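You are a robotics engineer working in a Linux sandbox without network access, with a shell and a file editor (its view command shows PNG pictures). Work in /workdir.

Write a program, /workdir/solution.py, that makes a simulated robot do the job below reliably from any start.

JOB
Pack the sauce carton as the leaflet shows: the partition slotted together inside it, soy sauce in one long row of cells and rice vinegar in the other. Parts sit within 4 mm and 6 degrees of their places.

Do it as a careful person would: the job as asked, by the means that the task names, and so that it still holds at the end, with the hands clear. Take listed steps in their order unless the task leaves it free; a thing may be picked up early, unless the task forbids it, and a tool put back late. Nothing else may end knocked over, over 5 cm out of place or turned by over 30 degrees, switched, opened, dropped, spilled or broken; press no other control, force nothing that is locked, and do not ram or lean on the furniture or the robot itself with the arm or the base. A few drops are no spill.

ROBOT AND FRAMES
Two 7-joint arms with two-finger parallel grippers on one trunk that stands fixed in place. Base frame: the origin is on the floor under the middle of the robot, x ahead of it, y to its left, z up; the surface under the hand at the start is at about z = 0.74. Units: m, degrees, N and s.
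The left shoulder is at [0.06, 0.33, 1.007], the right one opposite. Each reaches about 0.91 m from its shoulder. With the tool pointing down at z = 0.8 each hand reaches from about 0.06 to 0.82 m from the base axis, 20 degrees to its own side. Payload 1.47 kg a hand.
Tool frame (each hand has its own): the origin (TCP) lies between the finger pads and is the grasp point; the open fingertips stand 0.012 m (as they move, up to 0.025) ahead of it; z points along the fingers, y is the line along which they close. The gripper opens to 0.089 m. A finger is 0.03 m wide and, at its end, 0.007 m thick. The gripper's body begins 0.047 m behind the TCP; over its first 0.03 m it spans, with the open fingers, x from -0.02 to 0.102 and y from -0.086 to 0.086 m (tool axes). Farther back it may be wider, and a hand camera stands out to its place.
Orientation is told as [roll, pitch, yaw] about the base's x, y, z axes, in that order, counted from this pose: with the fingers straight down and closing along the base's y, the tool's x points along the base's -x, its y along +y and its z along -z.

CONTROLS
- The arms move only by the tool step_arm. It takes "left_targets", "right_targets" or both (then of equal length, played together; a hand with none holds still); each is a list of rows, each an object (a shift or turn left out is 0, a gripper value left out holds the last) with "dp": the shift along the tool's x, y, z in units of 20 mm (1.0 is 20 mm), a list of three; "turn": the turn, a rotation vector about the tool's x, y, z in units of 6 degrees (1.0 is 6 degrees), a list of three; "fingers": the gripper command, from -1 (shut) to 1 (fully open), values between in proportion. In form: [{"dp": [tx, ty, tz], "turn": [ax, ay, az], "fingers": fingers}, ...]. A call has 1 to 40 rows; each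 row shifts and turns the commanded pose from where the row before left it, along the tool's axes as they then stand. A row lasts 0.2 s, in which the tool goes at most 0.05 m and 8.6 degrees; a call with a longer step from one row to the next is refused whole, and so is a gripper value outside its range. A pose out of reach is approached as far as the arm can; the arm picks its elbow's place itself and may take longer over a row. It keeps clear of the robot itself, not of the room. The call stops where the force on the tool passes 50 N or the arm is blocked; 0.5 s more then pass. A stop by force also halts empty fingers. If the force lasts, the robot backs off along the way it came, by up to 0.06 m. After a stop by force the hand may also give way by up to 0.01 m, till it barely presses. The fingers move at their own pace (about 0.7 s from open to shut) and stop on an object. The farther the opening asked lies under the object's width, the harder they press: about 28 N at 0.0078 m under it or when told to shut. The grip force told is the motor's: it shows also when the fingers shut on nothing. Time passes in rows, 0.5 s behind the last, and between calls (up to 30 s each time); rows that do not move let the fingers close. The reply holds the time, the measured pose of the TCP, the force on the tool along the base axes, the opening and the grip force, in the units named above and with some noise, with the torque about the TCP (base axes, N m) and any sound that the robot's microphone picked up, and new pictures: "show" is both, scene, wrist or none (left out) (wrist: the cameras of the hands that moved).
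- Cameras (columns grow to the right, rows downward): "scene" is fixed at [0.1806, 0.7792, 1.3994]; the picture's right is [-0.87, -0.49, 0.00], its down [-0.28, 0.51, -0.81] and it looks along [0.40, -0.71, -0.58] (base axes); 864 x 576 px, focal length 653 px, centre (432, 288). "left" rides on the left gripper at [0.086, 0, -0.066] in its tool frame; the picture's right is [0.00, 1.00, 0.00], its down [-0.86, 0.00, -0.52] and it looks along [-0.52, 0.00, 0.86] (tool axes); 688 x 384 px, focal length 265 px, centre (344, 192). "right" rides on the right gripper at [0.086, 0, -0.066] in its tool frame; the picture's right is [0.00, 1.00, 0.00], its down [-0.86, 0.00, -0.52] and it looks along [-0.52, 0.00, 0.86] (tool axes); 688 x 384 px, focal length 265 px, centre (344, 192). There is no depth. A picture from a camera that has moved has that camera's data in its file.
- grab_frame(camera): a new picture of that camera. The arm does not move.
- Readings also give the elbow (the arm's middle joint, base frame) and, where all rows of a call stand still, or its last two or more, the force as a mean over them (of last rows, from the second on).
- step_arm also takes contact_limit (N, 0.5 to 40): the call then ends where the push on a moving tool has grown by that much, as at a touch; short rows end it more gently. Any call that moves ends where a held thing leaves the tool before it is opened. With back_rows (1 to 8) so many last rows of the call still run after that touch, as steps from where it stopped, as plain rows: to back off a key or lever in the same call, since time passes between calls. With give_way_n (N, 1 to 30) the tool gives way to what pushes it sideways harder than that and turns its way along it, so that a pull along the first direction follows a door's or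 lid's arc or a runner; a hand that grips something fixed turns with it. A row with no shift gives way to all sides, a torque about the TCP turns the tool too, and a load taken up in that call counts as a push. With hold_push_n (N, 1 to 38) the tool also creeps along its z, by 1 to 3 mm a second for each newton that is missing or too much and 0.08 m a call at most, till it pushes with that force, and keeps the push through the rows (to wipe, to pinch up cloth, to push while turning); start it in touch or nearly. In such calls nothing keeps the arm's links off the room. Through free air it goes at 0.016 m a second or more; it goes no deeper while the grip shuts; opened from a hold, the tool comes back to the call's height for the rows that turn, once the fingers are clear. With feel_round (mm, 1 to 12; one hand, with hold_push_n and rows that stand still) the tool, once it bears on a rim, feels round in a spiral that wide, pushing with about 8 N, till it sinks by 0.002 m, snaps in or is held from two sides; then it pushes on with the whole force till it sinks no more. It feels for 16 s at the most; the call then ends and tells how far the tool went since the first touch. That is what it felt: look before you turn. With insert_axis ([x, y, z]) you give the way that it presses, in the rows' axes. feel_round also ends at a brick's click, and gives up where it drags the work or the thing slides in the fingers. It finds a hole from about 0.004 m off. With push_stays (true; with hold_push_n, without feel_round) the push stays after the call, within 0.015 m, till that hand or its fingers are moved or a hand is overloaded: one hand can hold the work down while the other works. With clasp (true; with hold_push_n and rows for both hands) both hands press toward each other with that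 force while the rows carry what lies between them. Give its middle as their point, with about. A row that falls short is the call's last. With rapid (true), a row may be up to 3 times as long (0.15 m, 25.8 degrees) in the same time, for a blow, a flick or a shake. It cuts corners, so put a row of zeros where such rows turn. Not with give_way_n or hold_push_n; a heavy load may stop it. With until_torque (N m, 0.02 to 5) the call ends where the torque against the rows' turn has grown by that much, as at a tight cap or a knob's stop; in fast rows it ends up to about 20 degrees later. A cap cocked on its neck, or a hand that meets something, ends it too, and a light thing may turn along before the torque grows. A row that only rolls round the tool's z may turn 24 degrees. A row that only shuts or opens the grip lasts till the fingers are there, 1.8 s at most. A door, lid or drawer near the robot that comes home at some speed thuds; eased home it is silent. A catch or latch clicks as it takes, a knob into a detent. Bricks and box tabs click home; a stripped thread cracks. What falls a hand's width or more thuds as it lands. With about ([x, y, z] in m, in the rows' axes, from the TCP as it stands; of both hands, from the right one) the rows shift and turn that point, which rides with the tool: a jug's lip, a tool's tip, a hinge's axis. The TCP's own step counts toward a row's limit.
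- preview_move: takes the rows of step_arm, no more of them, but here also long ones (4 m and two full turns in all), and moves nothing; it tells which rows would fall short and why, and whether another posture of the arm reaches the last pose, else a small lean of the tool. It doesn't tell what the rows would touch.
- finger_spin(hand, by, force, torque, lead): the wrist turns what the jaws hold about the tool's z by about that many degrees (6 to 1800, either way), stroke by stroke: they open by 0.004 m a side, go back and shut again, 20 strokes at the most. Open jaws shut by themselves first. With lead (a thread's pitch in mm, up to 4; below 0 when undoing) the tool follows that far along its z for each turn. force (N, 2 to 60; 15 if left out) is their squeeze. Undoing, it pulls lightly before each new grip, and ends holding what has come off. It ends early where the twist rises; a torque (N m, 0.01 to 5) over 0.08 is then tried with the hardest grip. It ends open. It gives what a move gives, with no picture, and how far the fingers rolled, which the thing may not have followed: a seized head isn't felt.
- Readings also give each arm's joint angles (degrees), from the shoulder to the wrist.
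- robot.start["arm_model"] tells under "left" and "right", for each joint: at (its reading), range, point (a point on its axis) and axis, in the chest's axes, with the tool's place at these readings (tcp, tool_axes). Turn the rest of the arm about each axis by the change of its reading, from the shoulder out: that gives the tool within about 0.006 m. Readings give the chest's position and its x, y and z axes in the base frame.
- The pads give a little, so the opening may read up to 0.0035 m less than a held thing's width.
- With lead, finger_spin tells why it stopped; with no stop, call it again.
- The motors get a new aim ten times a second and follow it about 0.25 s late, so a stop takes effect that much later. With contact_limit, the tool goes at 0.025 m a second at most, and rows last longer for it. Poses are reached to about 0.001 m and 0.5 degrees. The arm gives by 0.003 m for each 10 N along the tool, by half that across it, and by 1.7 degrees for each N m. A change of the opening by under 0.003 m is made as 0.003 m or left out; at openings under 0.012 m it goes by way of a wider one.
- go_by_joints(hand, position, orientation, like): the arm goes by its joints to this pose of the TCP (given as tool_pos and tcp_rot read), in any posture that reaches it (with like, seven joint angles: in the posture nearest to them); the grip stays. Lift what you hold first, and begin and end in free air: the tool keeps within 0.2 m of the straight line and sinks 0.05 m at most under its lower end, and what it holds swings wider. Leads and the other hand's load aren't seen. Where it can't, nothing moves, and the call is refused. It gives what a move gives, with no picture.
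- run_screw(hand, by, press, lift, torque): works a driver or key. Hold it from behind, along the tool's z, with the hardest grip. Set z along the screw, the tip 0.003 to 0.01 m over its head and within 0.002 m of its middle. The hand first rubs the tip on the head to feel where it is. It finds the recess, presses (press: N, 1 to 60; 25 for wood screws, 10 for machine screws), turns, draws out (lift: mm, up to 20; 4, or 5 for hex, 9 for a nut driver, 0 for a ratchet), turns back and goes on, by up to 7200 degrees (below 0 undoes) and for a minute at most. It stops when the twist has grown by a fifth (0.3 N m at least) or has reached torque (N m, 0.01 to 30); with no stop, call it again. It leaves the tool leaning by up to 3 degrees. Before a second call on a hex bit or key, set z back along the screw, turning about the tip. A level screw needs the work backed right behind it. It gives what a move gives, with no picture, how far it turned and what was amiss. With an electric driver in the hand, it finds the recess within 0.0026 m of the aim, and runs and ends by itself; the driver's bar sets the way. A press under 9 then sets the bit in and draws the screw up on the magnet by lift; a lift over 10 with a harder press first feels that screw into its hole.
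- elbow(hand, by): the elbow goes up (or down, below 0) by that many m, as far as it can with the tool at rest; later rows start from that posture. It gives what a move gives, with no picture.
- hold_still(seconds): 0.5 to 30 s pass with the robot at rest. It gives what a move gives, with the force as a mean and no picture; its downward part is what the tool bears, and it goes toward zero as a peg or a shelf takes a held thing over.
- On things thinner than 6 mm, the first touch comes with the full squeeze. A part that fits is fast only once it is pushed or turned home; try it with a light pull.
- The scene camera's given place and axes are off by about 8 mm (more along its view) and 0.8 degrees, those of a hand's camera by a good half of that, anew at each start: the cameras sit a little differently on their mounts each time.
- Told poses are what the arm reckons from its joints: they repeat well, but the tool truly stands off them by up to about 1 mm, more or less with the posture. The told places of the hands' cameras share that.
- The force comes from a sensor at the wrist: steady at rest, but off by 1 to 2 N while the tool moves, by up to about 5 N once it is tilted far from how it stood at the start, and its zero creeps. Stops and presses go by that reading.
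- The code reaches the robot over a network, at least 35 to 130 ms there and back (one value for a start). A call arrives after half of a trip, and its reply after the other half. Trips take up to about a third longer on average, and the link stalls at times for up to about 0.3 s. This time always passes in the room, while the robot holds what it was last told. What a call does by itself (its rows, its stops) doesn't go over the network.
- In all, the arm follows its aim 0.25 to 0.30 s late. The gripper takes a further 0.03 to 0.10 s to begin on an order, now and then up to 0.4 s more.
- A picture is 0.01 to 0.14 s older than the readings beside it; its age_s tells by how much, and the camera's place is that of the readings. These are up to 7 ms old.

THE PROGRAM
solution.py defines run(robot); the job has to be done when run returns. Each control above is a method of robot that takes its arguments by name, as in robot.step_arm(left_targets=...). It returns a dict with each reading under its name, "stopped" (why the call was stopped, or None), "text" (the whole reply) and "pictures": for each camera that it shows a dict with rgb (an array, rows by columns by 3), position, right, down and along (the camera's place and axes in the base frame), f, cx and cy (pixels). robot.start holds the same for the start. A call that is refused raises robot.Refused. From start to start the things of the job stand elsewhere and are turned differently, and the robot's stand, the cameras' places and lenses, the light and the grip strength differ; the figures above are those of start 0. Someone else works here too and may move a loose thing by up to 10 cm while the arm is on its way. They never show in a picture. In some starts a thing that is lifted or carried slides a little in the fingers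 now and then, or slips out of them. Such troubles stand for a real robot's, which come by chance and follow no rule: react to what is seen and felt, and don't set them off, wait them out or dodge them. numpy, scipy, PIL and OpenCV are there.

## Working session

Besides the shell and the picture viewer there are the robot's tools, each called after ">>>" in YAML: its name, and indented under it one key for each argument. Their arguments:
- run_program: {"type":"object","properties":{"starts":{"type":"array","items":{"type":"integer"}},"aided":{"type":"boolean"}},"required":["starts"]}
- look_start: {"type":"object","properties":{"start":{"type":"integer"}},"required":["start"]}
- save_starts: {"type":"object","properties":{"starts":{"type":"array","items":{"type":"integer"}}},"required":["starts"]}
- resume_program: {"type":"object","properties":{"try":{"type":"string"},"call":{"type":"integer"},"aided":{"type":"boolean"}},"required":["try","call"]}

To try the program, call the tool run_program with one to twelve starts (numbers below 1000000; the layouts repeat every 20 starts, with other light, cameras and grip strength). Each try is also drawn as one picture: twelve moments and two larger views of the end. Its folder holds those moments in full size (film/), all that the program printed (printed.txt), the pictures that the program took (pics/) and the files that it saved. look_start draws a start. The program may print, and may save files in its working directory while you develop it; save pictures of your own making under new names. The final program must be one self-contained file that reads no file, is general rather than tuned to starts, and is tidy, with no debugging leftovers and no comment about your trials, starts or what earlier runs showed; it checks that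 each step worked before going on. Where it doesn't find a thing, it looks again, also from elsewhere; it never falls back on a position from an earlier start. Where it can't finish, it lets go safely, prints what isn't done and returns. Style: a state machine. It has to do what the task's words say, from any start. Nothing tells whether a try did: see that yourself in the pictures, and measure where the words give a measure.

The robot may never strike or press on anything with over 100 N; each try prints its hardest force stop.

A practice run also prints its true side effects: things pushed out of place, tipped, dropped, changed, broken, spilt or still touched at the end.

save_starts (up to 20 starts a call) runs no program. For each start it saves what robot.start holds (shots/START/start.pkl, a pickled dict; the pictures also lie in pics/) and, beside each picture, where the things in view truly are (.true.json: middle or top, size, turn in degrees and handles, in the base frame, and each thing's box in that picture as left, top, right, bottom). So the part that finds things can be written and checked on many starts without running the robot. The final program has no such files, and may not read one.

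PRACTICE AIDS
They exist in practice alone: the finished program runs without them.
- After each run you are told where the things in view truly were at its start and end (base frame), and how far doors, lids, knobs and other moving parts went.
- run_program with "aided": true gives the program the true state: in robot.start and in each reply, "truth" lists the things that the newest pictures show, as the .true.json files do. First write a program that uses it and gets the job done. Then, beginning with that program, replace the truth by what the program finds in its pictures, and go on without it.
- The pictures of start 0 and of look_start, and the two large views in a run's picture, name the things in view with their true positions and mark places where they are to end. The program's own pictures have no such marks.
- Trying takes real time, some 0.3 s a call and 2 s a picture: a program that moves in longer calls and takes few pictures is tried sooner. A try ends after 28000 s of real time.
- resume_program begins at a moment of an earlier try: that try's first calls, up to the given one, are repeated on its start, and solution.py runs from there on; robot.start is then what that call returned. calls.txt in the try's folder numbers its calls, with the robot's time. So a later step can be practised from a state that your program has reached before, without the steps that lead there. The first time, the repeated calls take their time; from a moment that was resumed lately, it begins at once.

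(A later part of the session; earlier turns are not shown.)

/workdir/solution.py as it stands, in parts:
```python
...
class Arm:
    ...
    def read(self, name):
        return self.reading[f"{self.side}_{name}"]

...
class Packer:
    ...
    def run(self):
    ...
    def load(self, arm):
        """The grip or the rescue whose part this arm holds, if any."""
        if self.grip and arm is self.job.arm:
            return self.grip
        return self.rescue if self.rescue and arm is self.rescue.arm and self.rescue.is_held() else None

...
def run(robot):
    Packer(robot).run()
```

View /workdir/runs/049_start272/film.png

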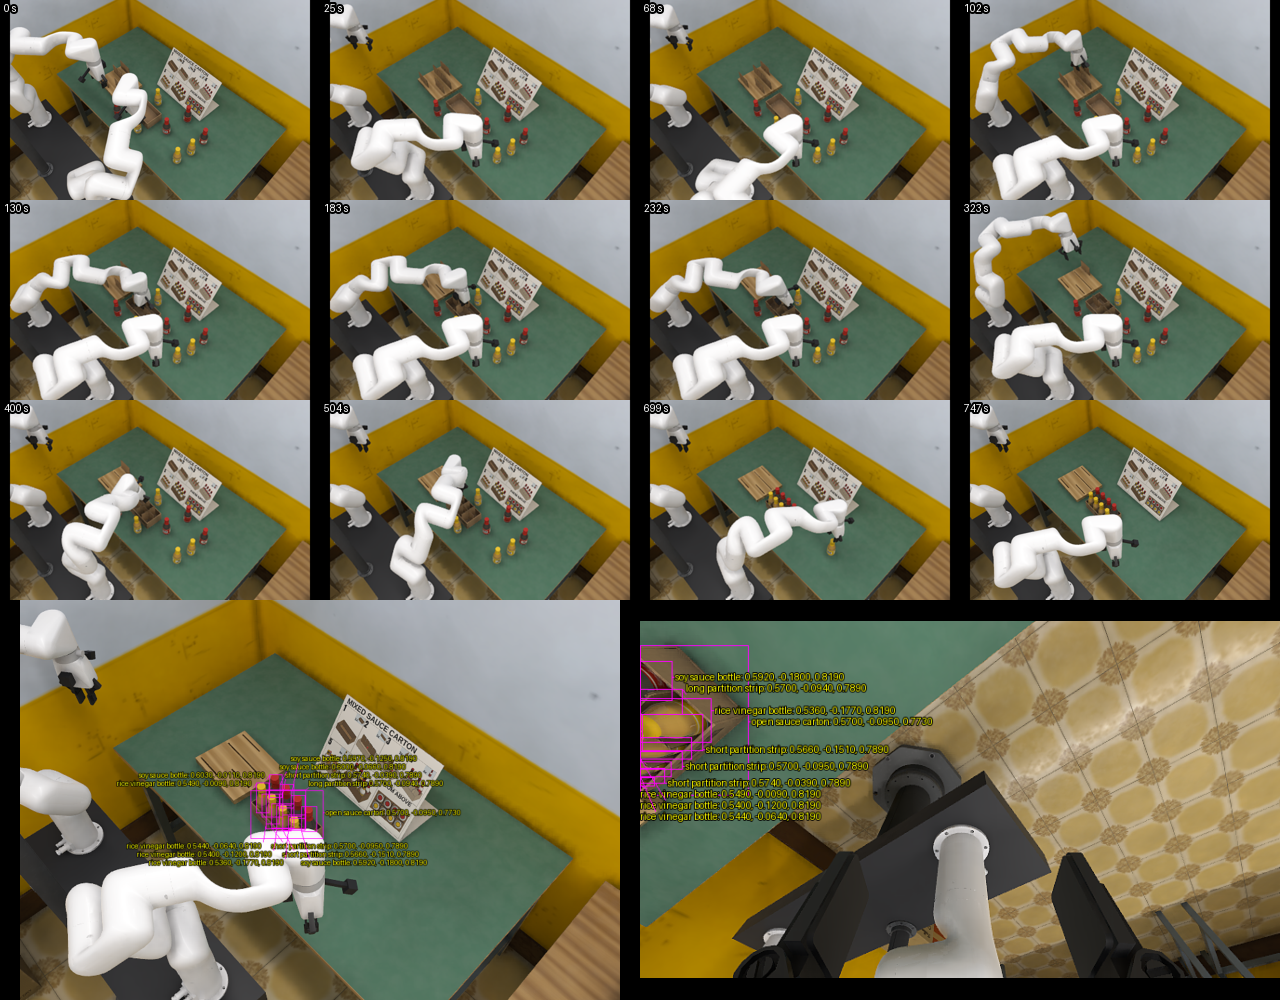

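>>> run_program:
  starts: [279,280,281,282,283,284,285,286]
  aided: false

```text
start 279: the program ran to its end; ended at 658 s after 376 calls; force stops 0; side effects: none; picture: runs/050_start279/film.png
truly, at the start (base frame, m): open sauce carton middle [0.351, 0.032, 0.773], turned 122.0 degrees; long partition strip middle [0.379, 0.424, 0.795], turned -86.0 degrees; short partition strip middle [0.323, 0.362, 0.795], turned -86.0 degrees; short partition strip middle [0.44, 0.486, 0.795], turned -86.0 degrees; short partition strip middle [0.261, 0.474, 0.795], turned -86.0 degrees; soy sauce bottle middle [0.347, -0.21, 0.815], turned -51.0 degrees; soy sauce bottle middle [0.252, -0.193, 0.815], turned -167.0 degrees; soy sauce bottle middle [0.457, -0.212, 0.815], turned 57.0 degrees; soy sauce bottle middle [0.518, -0.031, 0.815], turned 148.0 degrees; rice vinegar bottle middle [0.663, -0.14, 0.815], turned -172.0 degrees; rice vinegar bottle middle [0.28, -0.31, 0.815], turned 54.0 degrees; rice vinegar bottle middle [0.421, -0.303, 0.815], turned -10.0 degrees; rice vinegar bottle middle [0.549, 0.152, 0.815], turned -80.0 degrees; strip holder middle [0.354, 0.422, 0.753], turned -86.0 degrees; leaflet middle [0.743, 0.162, 0.873], turned -98.0 degrees
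truly, at the end (base frame, m): open sauce carton middle [0.35, 0.035, 0.773], turned 122.0 degrees; long partition strip middle [0.351, 0.034, 0.789], turned 122.0 degrees; short partition strip middle [0.35, 0.034, 0.789], turned -148.0 degrees; short partition strip middle [0.32, 0.081, 0.789], turned -147.0 degrees; short partition strip middle [0.38, -0.013, 0.789], turned -148.0 degrees; soy sauce bottle middle [0.359, 0.074, 0.819], turned -20.0 degrees; soy sauce bottle middle [0.389, 0.026, 0.819], turned -158.0 degrees; soy sauce bottle middle [0.419, -0.021, 0.819], turned 81.0 degrees; soy sauce bottle middle [0.328, 0.122, 0.819], turned 174.0 degrees; rice vinegar bottle middle [0.373, -0.051, 0.819], turned -148.0 degrees; rice vinegar bottle middle [0.341, -0.004, 0.819], turned 98.0 degrees; rice vinegar bottle middle [0.312, 0.044, 0.819], turned 47.0 degrees; rice vinegar bottle middle [0.281, 0.092, 0.819], turned -60.0 degrees; strip holder middle [0.354, 0.422, 0.753], turned -86.0 degrees
CARRY: the right arm did not get to its pose: stopped in row 6 (right hand): the held thing left the tool; the commanded pose is now the measured one
The carton is packed.

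start 280: the program ran to its end; ended at 541 s after 318 calls; force stops 0; side effects: none; picture: runs/050_start280/film.png
truly, at the start (base frame, m): open sauce carton middle [0.552, 0.093, 0.773], turned -92.0 degrees; long partition strip middle [0.558, 0.373, 0.795], turned -84.0 degrees; short partition strip middle [0.504, 0.309, 0.795], turned -84.0 degrees; short partition strip middle [0.616, 0.437, 0.795], turned -84.0 degrees; short partition strip middle [0.437, 0.419, 0.795], turned -84.0 degrees; soy sauce bottle middle [0.683, 0.085, 0.815], turned 11.0 degrees; soy sauce bottle middle [0.597, -0.27, 0.815], turned 43.0 degrees; soy sauce bottle middle [0.388, -0.099, 0.815], turned -134.0 degrees; soy sauce bottle middle [0.428, 0.098, 0.815], turned -21.0 degrees; rice vinegar bottle middle [0.677, -0.181, 0.815], turned 83.0 degrees; rice vinegar bottle middle [0.51, -0.094, 0.815], turned 28.0 degrees; rice vinegar bottle middle [0.709, -0.288, 0.815], turned -13.0 degrees; rice vinegar bottle middle [0.627, -0.071, 0.815], turned 166.0 degrees; strip holder middle [0.533, 0.37, 0.753], turned -84.0 degrees
truly, at the end (base frame, m): open sauce carton middle [0.553, 0.096, 0.773], turned -92.0 degrees; long partition strip middle [0.553, 0.095, 0.789], turned 88.0 degrees; short partition strip middle [0.553, 0.096, 0.789], turned -1.0 degrees; short partition strip middle [0.555, 0.151, 0.789], turned 180.0 degrees; short partition strip middle [0.551, 0.04, 0.789], turned 178.0 degrees; soy sauce bottle middle [0.582, 0.124, 0.819], turned 18.0 degrees; soy sauce bottle middle [0.579, 0.012, 0.819], turned 70.0 degrees; soy sauce bottle middle [0.58, 0.068, 0.819], turned -132.0 degrees; soy sauce bottle middle [0.584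, 0.18, 0.819], turned -26.0 degrees; rice vinegar bottle middle [0.525, 0.07, 0.819], turned 111.0 degrees; rice vinegar bottle middle [0.527, 0.125, 0.819], turned 46.0 degrees; rice vinegar bottle middle [0.523, 0.014, 0.819], turned 20.0 degrees; rice vinegar bottle middle [0.527, 0.182, 0.819], turned -171.0 degrees; strip holder middle [0.533, 0.37, 0.753], turned -84.0 degrees
The carton is packed.

start 281: the program ran to its end; ended at 648 s after 367 calls; force stops 0; side effects: none; picture: runs/050_start281/film.png
truly, at the start (base frame, m): open sauce carton middle [0.627, 0.089, 0.773], turned 77.0 degrees; long partition strip middle [0.562, 0.367, 0.795], turned -92.0 degrees; short partition strip middle [0.501, 0.311, 0.795], turned -92.0 degrees; short partition strip middle [0.629, 0.424, 0.795], turned -92.0 degrees; short partition strip middle [0.449, 0.428, 0.795], turned -92.0 degrees; soy sauce bottle middle [0.482, -0.005, 0.815], turned 28.0 degrees; soy sauce bottle middle [0.472, -0.266, 0.815], turned -9.0 degrees; soy sauce bottle middle [0.593, -0.191, 0.815], turned 25.0 degrees; soy sauce bottle middle [0.415, -0.408, 0.815], turned 141.0 degrees; rice vinegar bottle middle [0.563, -0.108, 0.815], turned 3.0 degrees; rice vinegar bottle middle [0.818, -0.315, 0.815], turned 178.0 degrees; rice vinegar bottle middle [0.661, -0.271, 0.815], turned 98.0 degrees; rice vinegar bottle middle [0.709, -0.144, 0.815], turned 57.0 degrees; strip holder middle [0.537, 0.368, 0.753], turned -92.0 degrees
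truly, at the end (base frame, m): open sauce carton middle [0.628, 0.093, 0.773], turned 77.0 degrees; long partition strip middle [0.628, 0.092, 0.789], turned 77.0 degrees; short partition strip middle [0.628, 0.093, 0.789], turned 167.0 degrees; short partition strip middle [0.616, 0.038, 0.789], turned 166.0 degrees; short partition strip middle [0.64, 0.146, 0.789], turned 167.0 degrees; soy sauce bottle middle [0.674, 0.169, 0.819], turned 29.0 degrees; soy sauce bottle middle [0.649, 0.058, 0.819], turned 15.0 degrees; soy sauce bottle middle [0.661, 0.114, 0.819], turned 46.0 degrees; soy sauce bottle middle [0.637, 0.004, 0.819], turned -177.0 degrees; rice vinegar bottle middle [0.619, 0.181, 0.819], turned 20.0 degrees; rice vinegar bottle middle [0.582, 0.018, 0.819], turned -149.0 degrees; rice vinegar bottle middle [0.595, 0.072, 0.819], turned 139.0 degrees; rice vinegar bottle middle [0.607, 0.126, 0.819], turned 81.0 degrees; strip holder middle [0.537, 0.368, 0.753], turned -92.0 degrees
INSERT: the rice vinegar bottle can't be put in its place
CARRY: the rice vinegar bottle can't be put in its place
The carton is packed.

start 282: the program ran to its end; ended at 550 s after 322 calls; force stops 0; side effects: none; picture: runs/050_start282/film.png
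truly, at the start (base frame, m): open sauce carton middle [0.39, -0.095, 0.773], turned -143.0 degrees; long partition strip middle [0.522, 0.229, 0.795], turned -75.0 degrees; short partition strip middle [0.478, 0.158, 0.795], turned -75.0 degrees; short partition strip middle [0.57, 0.302, 0.795], turned -75.0 degrees; short partition strip middle [0.396, 0.256, 0.795], turned -75.0 degrees; soy sauce bottle middle [0.565, -0.191, 0.815], turned 21.0 degrees; soy sauce bottle middle [0.518, -0.345, 0.815], turned -8.0 degrees; soy sauce bottle middle [0.353, -0.499, 0.815], turned -174.0 degrees; soy sauce bottle middle [0.41, -0.327, 0.815], turned -170.0 degrees; rice vinegar bottle middle [0.651, -0.332, 0.815], turned -94.0 degrees; rice vinegar bottle middle [0.427, -0.526, 0.815], turned -91.0 degrees; rice vinegar bottle middle [0.571, -0.49, 0.815], turned 61.0 degrees; rice vinegar bottle middle [0.296, -0.343, 0.815], turned 146.0 degrees; strip holder middle [0.497, 0.223, 0.753], turned -75.0 degrees
truly, at the end (base frame, m): open sauce carton middle [0.388, -0.097, 0.773], turned -143.0 degrees; long partition strip middle [0.387, -0.098, 0.789], turned 37.0 degrees; short partition strip middle [0.387, -0.098, 0.789], turned -53.0 degrees; short partition strip middle [0.432, -0.065, 0.789], turned -53.0 degrees; short partition strip middle [0.342, -0.131, 0.789], turned -53.0 degrees; soy sauce bottle middle [0.472, -0.07, 0.819], turned 40.0 degrees; soy sauce bottle middle [0.382, -0.137, 0.819], turned 25.0 degrees; soy sauce bottle middle [0.336, -0.172, 0.819], turned -115.0 degrees; soy sauce bottle middle [0.427, -0.104, 0.819], turned -139.0 degrees; rice vinegar bottle middle [0.392, -0.058, 0.819], turned -54.0 degrees; rice vinegar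 bottle middle [0.347, -0.091, 0.819], turned -23.0 degrees; rice vinegar bottle middle [0.303, -0.127, 0.819], turned 119.0 degrees; rice vinegar bottle middle [0.438, -0.024, 0.819], turned -172.0 degrees
The carton is packed.

start 283: the program ran to its end; ended at 541 s after 321 calls; force stops 0; side effects: none; picture: runs/050_start283/film.png
truly, at the start (base frame, m): open sauce carton middle [0.593, 0.008, 0.773], turned -100.0 degrees; long partition strip middle [0.56, 0.353, 0.795], turned -67.0 degrees; short partition strip middle [0.527, 0.277, 0.795], turned -67.0 degrees; short partition strip middle [0.597, 0.432, 0.795], turned -67.0 degrees; short partition strip middle [0.431, 0.363, 0.795], turned -67.0 degrees; soy sauce bottle middle [0.396, -0.247, 0.815], turned 0.0 degrees; soy sauce bottle middle [0.764, -0.321, 0.815], turned 154.0 degrees; soy sauce bottle middle [0.465, -0.124, 0.815], turned 106.0 degrees; soy sauce bottle middle [0.446, -0.331, 0.815], turned -109.0 degrees; rice vinegar bottle middle [0.71, -0.464, 0.815], turned -9.0 degrees; rice vinegar bottle middle [0.402, 0.004, 0.815], turned -128.0 degrees; rice vinegar bottle middle [0.6, -0.214, 0.815], turned -173.0 degrees; rice vinegar bottle middle [0.451, -0.489, 0.815], turned -137.0 degrees
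truly, at the end (base frame, m): open sauce carton middle [0.594, 0.011, 0.773], turned -99.0 degrees; long partition strip middle [0.594, 0.011, 0.789], turned -99.0 degrees; short partition strip middle [0.594, 0.011, 0.789], turned -9.0 degrees; short partition strip middle [0.603, 0.066, 0.789], turned -9.0 degrees; short partition strip middle [0.585, -0.044, 0.789], turned -9.0 degrees; soy sauce bottle middle [0.627, 0.035, 0.819], turned 19.0 degrees; soy sauce bottle middle [0.608, -0.078, 0.819], turned 179.0 degrees; soy sauce bottle middle [0.637, 0.09, 0.819], turned 115.0 degrees; soy sauce bottle middle [0.618, -0.021, 0.819], turned -80.0 degrees; rice vinegar bottle middle [0.563, -0.011, 0.819], turned 36.0 degrees; rice vinegar bottle middle [0.581, 0.098, 0.819], turned -133.0 degrees; rice vinegar bottle middle [0.571, 0.044, 0.819], turned -149.0 degrees; rice vinegar bottle middle [0.553, -0.068, 0.819], turned -87.0 degrees; strip holder middle [0.537, 0.344, 0.753], turned -67.0 degrees
The carton is packed.

start 284: the program ran to its end; ended at 534 s after 313 calls; force stops 0; side effects: none; picture: runs/050_start284/film.png
truly, at the start (base frame, m): open sauce carton middle [0.578, 0.069, 0.773], turned -90.0 degrees; long partition strip middle [0.576, 0.372, 0.795], turned -82.0 degrees; short partition strip middle [0.525, 0.307, 0.795], turned -82.0 degrees; short partition strip middle [0.633, 0.438, 0.795], turned -82.0 degrees; short partition strip middle [0.454, 0.414, 0.795], turned -82.0 degrees; soy sauce bottle middle [0.444, 0.006, 0.815], turned 115.0 degrees; soy sauce bottle middle [0.702, -0.224, 0.815], turned -2.0 degrees; soy sauce bottle middle [0.516, -0.166, 0.815], turned 119.0 degrees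; soy sauce bottle middle [0.61, -0.134, 0.815], turned 41.0 degrees; rice vinegar bottle middle [0.869, -0.349, 0.815], turned -131.0 degrees; rice vinegar bottle middle [0.702, 0.023, 0.815], turned 142.0 degrees; rice vinegar bottle middle [0.432, -0.085, 0.815], turned 142.0 degrees; rice vinegar bottle middle [0.716, -0.076, 0.815], turned 145.0 degrees; strip holder middle [0.552, 0.369, 0.753], turned -82.0 degrees
truly, at the end (base frame, m): open sauce carton middle [0.577, 0.072, 0.773], turned -90.0 degrees; long partition strip middle [0.577, 0.071, 0.789], turned 91.0 degrees; short partition strip middle [0.577, 0.072, 0.789], turned 1.0 degrees; short partition strip middle [0.576, 0.127, 0.789], turned -180.0 degrees; short partition strip middle [0.578, 0.016, 0.789], turned -179.0 degrees; soy sauce bottle middle [0.604, 0.155, 0.819], turned 115.0 degrees; soy sauce bottle middle [0.605, -0.012, 0.819], turned 18.0 degrees; soy sauce bottle middle [0.605, 0.045, 0.819], turned 134.0 degrees; soy sauce bottle middle [0.605, 0.099, 0.819], turned 60.0 degrees; rice vinegar bottle middle [0.549, -0.012, 0.819], turned -97.0 degrees; rice vinegar bottle middle [0.548, 0.157, 0.819], turned 157.0 degrees; rice vinegar bottle middle [0.548, 0.043, 0.819], turned 146.0 degrees; rice vinegar bottle middle [0.548, 0.1, 0.819], turned 166.0 degrees; strip holder middle [0.551, 0.369, 0.753], turned -82.0 degrees
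The carton is packed.

start 285: the program ran to its end; ended at 614 s after 347 calls; force stops 0; side effects: none; picture: runs/050_start285/film.png
truly, at the start (base frame, m): open sauce carton middle [0.656, 0.025, 0.773], turned -11.0 degrees; long partition strip middle [0.645, 0.254, 0.795], turned -87.0 degrees; short partition strip middle [0.588, 0.193, 0.795], turned -87.0 degrees; short partition strip middle [0.707, 0.315, 0.795], turned -87.0 degrees; short partition strip middle [0.527, 0.306, 0.795], turned -87.0 degrees; soy sauce bottle middle [0.675, -0.556, 0.815], turned 150.0 degrees; soy sauce bottle middle [0.491, -0.511, 0.815], turned 140.0 degrees; soy sauce bottle middle [0.89, -0.286, 0.815], turned 138.0 degrees; soy sauce bottle middle [0.471, 0.013, 0.815], turned 143.0 degrees; rice vinegar bottle middle [0.729, -0.323, 0.815], turned 137.0 degrees; rice vinegar bottle middle [0.538, -0.333, 0.815], turned -112.0 degrees; rice vinegar bottle middle [0.655, -0.13, 0.815], turned 27.0 degrees; rice vinegar bottle middle [0.637, -0.306, 0.815], turned -48.0 degrees; strip holder middle [0.62, 0.252, 0.753], turned -87.0 degrees
truly, at the end (base frame, m): open sauce carton middle [0.63, 0.029, 0.773], turned -10.0 degrees; long partition strip middle [0.631, 0.029, 0.789], turned -10.0 degrees; short partition strip middle [0.631, 0.029, 0.789], turned -101.0 degrees; short partition strip middle [0.576, 0.04, 0.789], turned 80.0 degrees; short partition strip middle [0.686, 0.019, 0.789], turned -100.0 degrees; soy sauce bottle middle [0.552, 0.072, 0.819], turned -151.0 degrees; soy sauce bottle middle [0.606, 0.062, 0.819], turned -160.0 degrees; soy sauce bottle middle [0.663, 0.052, 0.819], turned 167.0 degrees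; soy sauce bottle middle [0.717, 0.043, 0.819], turned 132.0 degrees; rice vinegar bottle middle [0.598, 0.007, 0.819], turned 169.0 degrees; rice vinegar bottle middle [0.542, 0.016, 0.819], turned -77.0 degrees; rice vinegar bottle middle [0.708, -0.014, 0.819], turned 35.0 degrees; rice vinegar bottle middle [0.652, -0.004, 0.819], turned -21.0 degrees
The carton is packed.

start 286: the program ran to its end; ended at 533 s after 315 calls; force stops 0; side effects: none; picture: runs/050_start286/film.png
truly, at the start (base frame, m): open sauce carton middle [0.473, -0.037, 0.773], turned -1.0 degrees; long partition strip middle [0.54, 0.362, 0.795], turned -88.0 degrees; short partition strip middle [0.482, 0.302, 0.795], turned -88.0 degrees; short partition strip middle [0.603, 0.422, 0.795], turned -88.0 degrees; short partition strip middle [0.423, 0.416, 0.795], turned -88.0 degrees; soy sauce bottle middle [0.378, 0.163, 0.815], turned -126.0 degrees; soy sauce bottle middle [0.589, -0.318, 0.815], turned -21.0 degrees; soy sauce bottle middle [0.423, -0.45, 0.815], turned 169.0 degrees; soy sauce bottle middle [0.547, -0.181, 0.815], turned -70.0 degrees; rice vinegar bottle middle [0.387, -0.16, 0.815], turned -109.0 degrees; rice vinegar bottle middle [0.643, 0.073, 0.815], turned 175.0 degrees; rice vinegar bottle middle [0.647, -0.178, 0.815], turned -86.0 degrees; rice vinegar bottle middle [0.521, -0.429, 0.815], turned -89.0 degrees; strip holder middle [0.515, 0.361, 0.753], turned -88.0 degrees; leaflet middle [0.832, 0.01, 0.873], turned -86.0 degrees
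truly, at the end (base frame, m): open sauce carton middle [0.47, -0.037, 0.773], turned -1.0 degrees; long partition strip middle [0.471, -0.037, 0.789], turned 179.0 degrees; short partition strip middle [0.471, -0.038, 0.789], turned -92.0 degrees; short partition strip middle [0.415, -0.036, 0.789], turned 90.0 degrees; short partition strip middle [0.526, -0.038, 0.789], turned 90.0 degrees; soy sauce bottle middle [0.499, -0.011, 0.819], turned -147.0 degrees; soy sauce bottle middle [0.441, -0.008, 0.819], turned 17.0 degrees; soy sauce bottle middle [0.384, -0.008, 0.819], turned -128.0 degrees; rice vinegar bottle middle [0.554, -0.067, 0.819], turned -109.0 degrees; rice vinegar bottle middle [0.498, -0.064, 0.819], turned 172.0 degrees; rice vinegar bottle middle [0.442, -0.065, 0.819], turned -65.0 degrees; rice vinegar bottle middle [0.385, -0.062, 0.819], turned -37.0 degrees; strip holder middle [0.515, 0.361, 0.753], turned -88.0 degrees
The carton is packed.
```

```bash
cd /workdir; python3 - <<'E'
import re
src=open('/tmp/ends.py').read()
new='''D={
279:((.35,.035,122),(.351,.034,122),[(.35,.034,-148),(.32,.081,-147),(.38,-.013,-148)],[(.359,.074),(.389,.026),(.419,-.021),(.328,.122)],[(.373,-.051),(.341,-.004),(.312,.044),(.281,.092)]),
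280:((.553,.096,-92),(.553,.095,88),[(.553,.096,-1),(.555,.151,180),(.551,.04,178)],[(.582,.124),(.579,.012),(.58,.068),(.584,.18)],[(.525,.07),(.527,.125),(.523,.014),(.527,.182)]),
281:((.628,.093,77),(.628,.092,77),[(.628,.093,167),(.616,.038,166),(.64,.146,167)],[(.674,.169),(.649,.058),(.661,.114),(.637,.004)],[(.619,.181),(.582,.018),(.595,.072),(.607,.126)]),
282:((.388,-.097,-143),(.387,-.098,37),[(.387,-.098,-53),(.432,-.065,-53),(.342,-.131,-53)],[(.472,-.07),(.382,-.137),(.336,-.172),(.427,-.104)],[(.392,-.058),(.347,-.091),(.303,-.127),(.438,-.024)]),
283:((.594,.011,-99),(.594,.011,-99),[(.594,.011,-9),(.603,.066,-9),(.585,-.044,-9)],[(.627,.035),(.608,-.078),(.637,.09),(.618,-.021)],[(.563,-.011),(.581,.098),(.571,.044),(.553,-.068)]),
284:((.577,.072,-90),(.577,.071,91),[(.577,.072,1),(.576,.127,-180),(.578,.016,-179)],[(.604,.155),(.605,-.012),(.605,.045),(.605,.099)],[(.549,-.012),(.548,.157),(.548,.043),(.548,.1)]),
285:((.63,.029,-10),(.631,.029,-10),[(.631,.029,-101),(.576,.04,80),(.686,.019,-100)],[(.552,.072),(.606,.062),(.663,.052),(.717,.043)],[(.598,.007),(.542,.016),(.708,-.014),(.652,-.004)]),
286:((.47,-.037,-1),(.471,-.037,179),[(.471,-.038,-92),(.415,-.036,90),(.526,-.038,90)],[(.499,-.011),(.441,-.008),(.384,-.008)],[(.554,-.067),(.498,-.064),(.442,-.065),(.385,-.062)]),
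}
'''
exec(re.sub(r'D=\{.*?\n\}\n',new,src,flags=re.S))
E
ls runs/050_start286/pics/*.png | tail -5; echo; awk '$4=="hold_still"{printf "%s@%s ",$1,$2}' runs/050_start281/calls.txt; echo; ls runs/050_start281/pics/*.png | sed 's/.*\///' | tail -32 | tr '\n' ' '; echo; awk '$4=="hold_still"{printf "%s@%s ",$1,$2}' runs/050_start279/calls.txt; echo; grep -n "can't be put in its place" -B32 -A6 solution.py
```

```text
279 strip max 1.7 mm 1 deg; bottle max 2.3 mm; rows [-1, 1]
280 strip max 1.2 mm 2 deg; bottle max 1.8 mm; rows [1, -1]
281 strip max 1.9 mm 1 deg; bottle max 1.3 mm; rows [-1, 1]
282 strip max 2.1 mm 0 deg; bottle max 2.3 mm; rows [1, -1]
283 strip max 0.6 mm 0 deg; bottle max 1.9 mm; rows [1, -1]
284 strip max 1.6 mm 1 deg; bottle max 1.9 mm; rows [1, -1]
285 strip max 1.9 mm 1 deg; bottle max 1.3 mm; rows [1, -1]
286 strip max 1.4 mm 1 deg; bottle max 2.2 mm; rows [1, -1]
runs/050_start286/pics/340_right.png
runs/050_start286/pics/348_right.png
runs/050_start286/pics/350_right.png
runs/050_start286/pics/352_right.png
runs/050_start286/pics/354_right.png

60@131.5 63@136.2 65@139.3 89@177.1 115@216.4 140@254.4 164@299.3 184@331.5 203@363.3 221@395.6 240@424.9 260@457.3 276@480.8 279@484.6 288@500.1 335@593.3 354@625.1 
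302_right.png 306_right.png 311_right.png 313_right.png 315_right.png 318_right.png 322_right.png 325_right.png 333_right.png 335_right.png 339_right.png 342_right.png 345_left.png 347_left.png 350_left.png 353_left.png 356_left.png 358_left.png 361_left.png 365_right.png 371_right.png 373_right.png 375_right.png 382_right.png 384_right.png 390_right.png 392_right.png 395_right.png 402_right.png 404_right.png 407_right.png 410_right.png 
64@136.6 67@141.5 69@144.5 74@151.3 76@154.5 83@163.4 85@166.6 110@204.6 135@245.3 162@288.1 187@331.8 206@363.6 220@383.9 266@476.3 285@506.8 304@538.2 323@570.5 342@601.9 361@634.0 
2117-        if not frame:
2118-            self.alarm(f"the {NAMES[part.kind]} is not where it was")
2119-        part.frame = frame or part.frame
2120-
2121-    def is_holding(self):
2122-        return is_holding(self.job.arm, grip_width(self.job.part, self.job.held))
2123-
2124-    def follow_part(self):
2125-        """Take a picture and see how the part sits in the fingers. A strip that hangs badly
2126-        is taken back to be gripped anew, a bottle only if it is not yet under way."""
2127-        job, grip = self.job, self.grip
2128-        view = job.arm.look()
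2129-        if not self.is_holding():
2130-            raise Setback(f"the {NAMES[grip.part.kind]} has slipped out")
2131-        known = grip.part.fallen or grip.follow(view)
2132-        if grip.part.is_strip and (not known or abs(grip.tilt) > 4 or grip.slide > 0.02):
2133-            self.turn_back()
2134-        elif grip.slide > 0.012 and gap(job.arm.tool.p, grip.part.frame.p) < 0.02:
2135-            self.turn_back()
2136-        return view
2137-
2138-    def turn_back(self):
2139-        if self.job.seat:
2140-            self.job.seat, self.job.target, self.blocked = None, self.grip.part.frame, 0
2141-
2142-    def placing(self):
2143-        """The hand's pose that puts the held part in its place, as things stand now."""
2144-        job, grip = self.job, self.grip
2145-        if job.seat:
2146-            job.target = job.seat.frame(self.world.carton)
2147-        poses = placings(self.world, job.arm, grip.part, grip.held, job.target, job.seat)
2148-        if not poses:
2149:            raise Setback(f"the {NAMES[grip.part.kind]} can't be put in its place")
2150-        if gap(job.arm.aim.p, poses[0].p) < 0.015:
2151-            return min(poses, key=job.arm.aim.turn_to)
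2152-        return poses[0]
2153-
2154-    def carry(self):
2155-        job, arm = self.job, self.job.arm
```

```bash
cd /workdir; python3 - <<'E'
import cv2,numpy as np
def tile(run,names,out,cols):
    ims=[]
    for n in names:
        im=cv2.imread(f'runs/{run}/pics/{n}.png');im=cv2.resize(im,(688,384));cv2.putText(im,f'{run[-3:]} {n}',(6,22),0,.7,(255,255,255),2);ims.append(im)
    cv2.imwrite(out,np.vstack([np.hstack(ims[i:i+cols]) for i in range(0,len(ims),cols)]))
tile('050_start286',['348_right','350_right','352_right','354_right'],'/tmp/v286.png',2)
tile('050_start281',['306_right','311_right','313_right','315_right','318_right','322_right'],'/tmp/v281.png',2)
E
sed -n 266,296p runs/050_start281/calls.txt | tr '\n' ';'; sed -n 2154,2258p solution.py
```

```text
266 465.7 s step_arm;267 466.8 s step_arm;268 467.6 s step_arm;269 469.8 s step_arm;270 470.8 s step_arm;271 471.6 s step_arm;272 473.4 s step_arm;273 474.2 s step_arm;274 477.7 s step_arm;275 478.5 s step_arm;276 480.8 s hold_still;277 481.7 s step_arm;278 482.5 s step_arm;279 484.6 s hold_still;280 485.5 s step_arm;281 486.3 s step_arm;282 489.2 s step_arm;283 492.4 s step_arm;284 493.1 s step_arm;285 494.1 s step_arm;286 494.9 s step_arm;287 498.7 s step_arm;288 500.1 s hold_still;289 501.1 s step_arm;290 502.6 s step_arm;291 506.2 s step_arm;292 507.0 s step_arm;293 509.5 s step_arm;294 510.4 s step_arm;295 512.8 s step_arm;296 513.6 s elbow;    def carry(self):
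        job, arm = self.job, self.job.arm
        self.use(arm)
        self.follow_part()
        seat, hover = job.seat, self.placing().shifted(hover_rise(job.part, job.seat) * UP)
        self.travel(arm, highest(arm, hover, hover.p[2] + SLIDE_ROOM))
        view = self.follow_part()
        if seat:
            self.check_carton(view)
        return State.INSERT if job.seat is seat else State.CARRY

    def insert(self):
        """Lower the part until it touches. If that is too early, go up and aim anew."""
        job, grip, arm = self.job, self.grip, self.job.arm
        part, place = grip.part, self.placing()
        hover = place.shifted(hover_rise(part, job.seat) * UP)
        lower = {"long": self.lower_long, "short": self.lower_short}.get(part.kind, self.lower) if job.seat else self.lower
        if lower(place, hover.shifted(-0.008 * UP) if part.is_strip else highest(arm, hover, arm.aim.p[2])):
            return State.RELEASE
        self.blocked += 1
        arm.go(arm.aim.at_height(hover.p[2]), speed=0.05)
        if self.blocked == len(RETRY_SHIFTS):
            self.blocked = 0
            raise Setback(f"the {NAMES[part.kind]} does not go down into its place")
        return State.CARRY

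    def feel_down(self, place, *path):
        """Go along the path until something touches; how high over its place that leaves the hand."""
        arm = self.job.arm
        arm.go(*map(arm.corrected, path), touch=2.5 if self.grip.part.is_strip else 4.0)
        return arm.tool.p[2] - place.p[2]

    def lower(self, place, above):
        """Straight down. The touch may come a little early, if the part has slid in the fingers."""
        shift = RETRY_SHIFTS[self.blocked] * heading(place.yaw)
        self.job.arm.settle(above.shifted(shift))
        height = self.feel_down(place, place.shifted(shift - 0.014 * UP))
        return height < (0.012 if self.grip.part.is_strip else 0.030)

    def lower_long(self, place, above):
        """The long strip has a millimetre to spare at each end. Dip one end in, bring it
        up against its wall, and only then level the strip."""
        arm, held, rim = self.job.arm, self.grip.held, CARTON[2] - CARD
        seated = place.frame @ held

        def hand(along, rise, tilt):
            return pose_of(seated @ Frame(np.array([along, 0, rise]), turned(pitch=tilt)) @ held.inverse(), place.yaw)

        dip, home = -0.005 - 0.002 * self.blocked, 0.004 + 0.002 * self.blocked     # the carton gives way to the push
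        arm.settle(hand(dip, above.p[2] - place.p[2] + 0.004, 4))
        if self.feel_down(place, hand(dip, rim, 4)) > rim + 0.003:
            return False
        arm.go(*map(arm.corrected, [hand(home + 0.001, rim, 4), hand(home, rim - 0.002, 3)]), speed=0.02)
        self.world.move_carton(Frame(seated.to_world([home, 0, -CARD]), self.world.carton.R))
        return self.feel_down(place, hand(home, rim - 0.010, 0), hand(home, -0.006, 0)) < 0.012

    def lower_short(self, place, above):
        """Come down beside the crossing, where the short strip's slot straddles the long
        strip and keeps it upright, and slide along to the long strip's slot. It then goes
        down until the fingers meet the long strip."""
        arm, half = self.job.arm, STRIP_HEIGHT / 2
        shift = RETRY_SHIFTS[self.blocked] * heading(place.yaw)
        beside = shift + 0.010 * heading(place.yaw + 90)
        arm.settle(above.shifted(beside))
        height = self.feel_down(place, place.shifted(beside + (half - 0.004) * UP))
        if height > half + 0.010:
            return False
        arm.settle(place.shifted(beside + (height + 0.003) * UP))
        final = self.feel_down(place, place.shifted(shift + (height + 0.003) * UP), place.shifted(shift - 0.004 * UP))
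        return final < height - 0.005

    def release(self):
        job, arm, part = self.job, self.job.arm, self.job.part
        arm.wait(0.8)       # the hand still sways after the touch, and would fling the part aside
        if part.kind == "long" and job.seat:
            self.let_stand(arm, part)
        falls = part.kind == "short" and job.seat
        arm.set_fingers(0.016 if falls else jaw_width(part, job.held))
        self.grip, self.rounds = None, 0
        part.frame = job.target
        self.world.parts.append(part)
        arm.go(highest(arm, arm.aim, arm.aim.p[2] + (0.04 if falls else LOOK_RISE)), speed=0.08)
        if falls:
            self.press_home(arm)
        self.lost_at = part.frame.p
        self.setbacks += not job.seat
        return State.CHECK if job.seat else State.SURVEY

    def let_stand(self, arm, part):
        """The long strip stands on its 4 mm edge and tips easily. Ease the fingers open
        round it, and shut them again for as long as it comes to rest against one."""
        standing = upright(at_height((arm.tool @ self.grip.held).p, TABLE + CARD), arm.pose.yaw)
        for attempt in range(14):
            held_at = top_edge_offset(arm.look(), standing)
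            for opening, seconds in ((0.007, 2.0), (0.0125, 1.5)):
                arm.set_fingers(opening)
                arm.wait(seconds)
            first = top_edge_offset(arm.look(), standing)
            if abs(first - held_at) < 0.0022 and abs(top_edge_offset(arm.look(), standing) - first) < 0.0004:
                return
            arm.set_fingers(0.0)
            if attempt % 2:
                down = arm.aim
                arm.go(down.shifted(0.004 * UP), speed=0.04)
                arm.go(down.shifted(-0.003 * UP), touch=2.5)
```

View /tmp/v286.png

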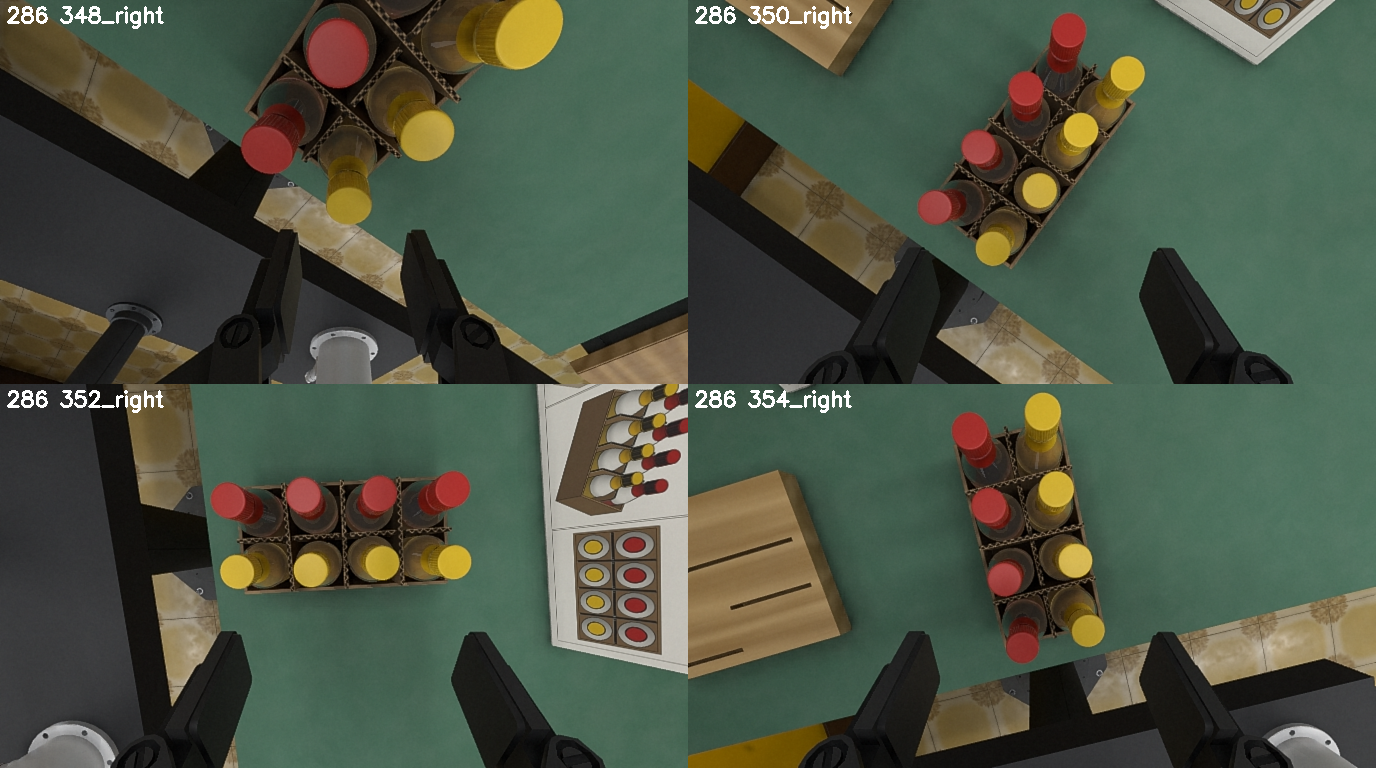

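View /tmp/v281.png

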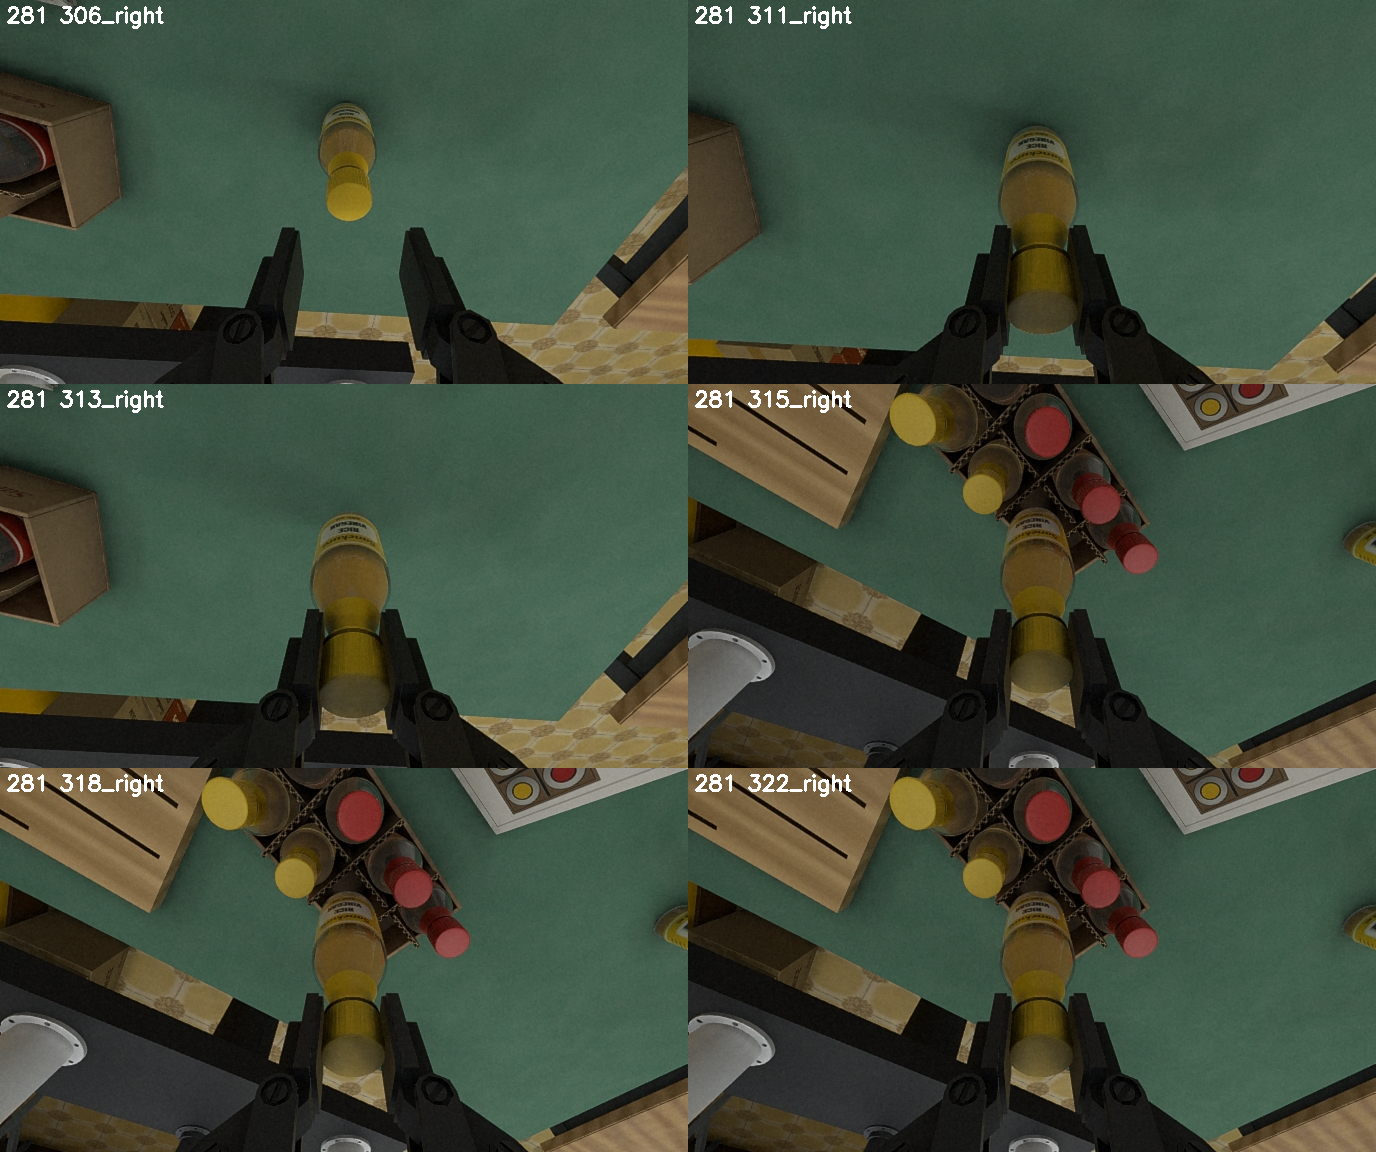

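```bash
cd /workdir; cmp solution.py runs/050_start286/solution.py && cmp solution.py runs/049_start267/solution.py && echo same file; python3 - <<'E'
import cv2,json,numpy as np
true=np.array([(.384,-.008),(.441,-.008),(.499,-.011)]);a=np.radians(-1)
seat=np.array([.47,-.037])+np.array([[np.cos(a),-np.sin(a)],[np.sin(a),np.cos(a)]])@[.0844,.02825]
j=json.load(open('runs/050_start286/pics/352_right.json'));print({k:j[k] for k in j if k!='things'})
im=cv2.imread('runs/050_start286/pics/352_right.png')
seeds=[(226,116),(303,111),(379,110),(453,105)]
c=[]
for s in seeds:
    r=im[:,:,2].astype(float);top=r[s[1],s[0]]
    m=((np.abs(im.astype(float)-cv2.blur(im,(5,5))[s[1],s[0]]).max(2)<22)).astype(np.uint8)
    n,l=cv2.connectedComponents(cv2.morphologyEx(m,cv2.MORPH_OPEN,np.ones((5,5))));y,x=np.nonzero(l==l[s[1],s[0]]);c.append((x.mean(),y.mean(),len(x)))
g=lambda *k:np.array(next(j[x] for x in k if x in j),float)
P,R,Dn,A=g('position'),g('right'),g('down'),g('along');f=float(g('f'));cx,cy=float(g('cx')),float(g('cy'))
pts=[]
for u,v,n in c:
    d=A+R*(u-cx)/f+Dn*(v-cy)/f;pts.append((P+d*(0.894-P[2])/d[2])[:2])
pts=np.array(pts);off=(true-pts[:3]);print(np.round(c,1),np.round(off*1000,1));print('4th soy off its seat by %.1f mm'%(1000*np.linalg.norm(pts[3]+off.mean(0)-seat)))
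E
grep -n -i "start [0-9]\|trial\|debug\|TODO\|earlier run" solution.py; grep -n "^import\|^from" solution.py
```

```text
same file
{'position': [0.471, -0.0488, 1.0986], 'right': [0.9969, -0.0778, 0.0023], 'down': [-0.0776, -0.9913, 0.106], 'along': [-0.006, -0.1059, -0.9944], 'f': 264.7, 'cx': 344.0, 'cy': 192.0, 'age_s': 0.047}
[[227.7 116.1 877. ]
 [302.9 110.8 881. ]
 [378.7 109.4 904. ]
 [452.1 104.6 880. ]] [[-2.9 -1.6]
 [-2.7 -1.1]
 [-1.7 -0.7]]
4th soy off its seat by 2.4 mm
7:import itertools
8:from collections import Counter
9:from contextlib import suppress
10:from dataclasses import dataclass, field, replace
11:from enum import Enum, auto
12:from functools import cached_property
14:import cv2
15:import numpy as np
16:from scipy import ndimage
17:from scipy.optimize import least_squares
18:from scipy.spatial.transform import Rotation
```

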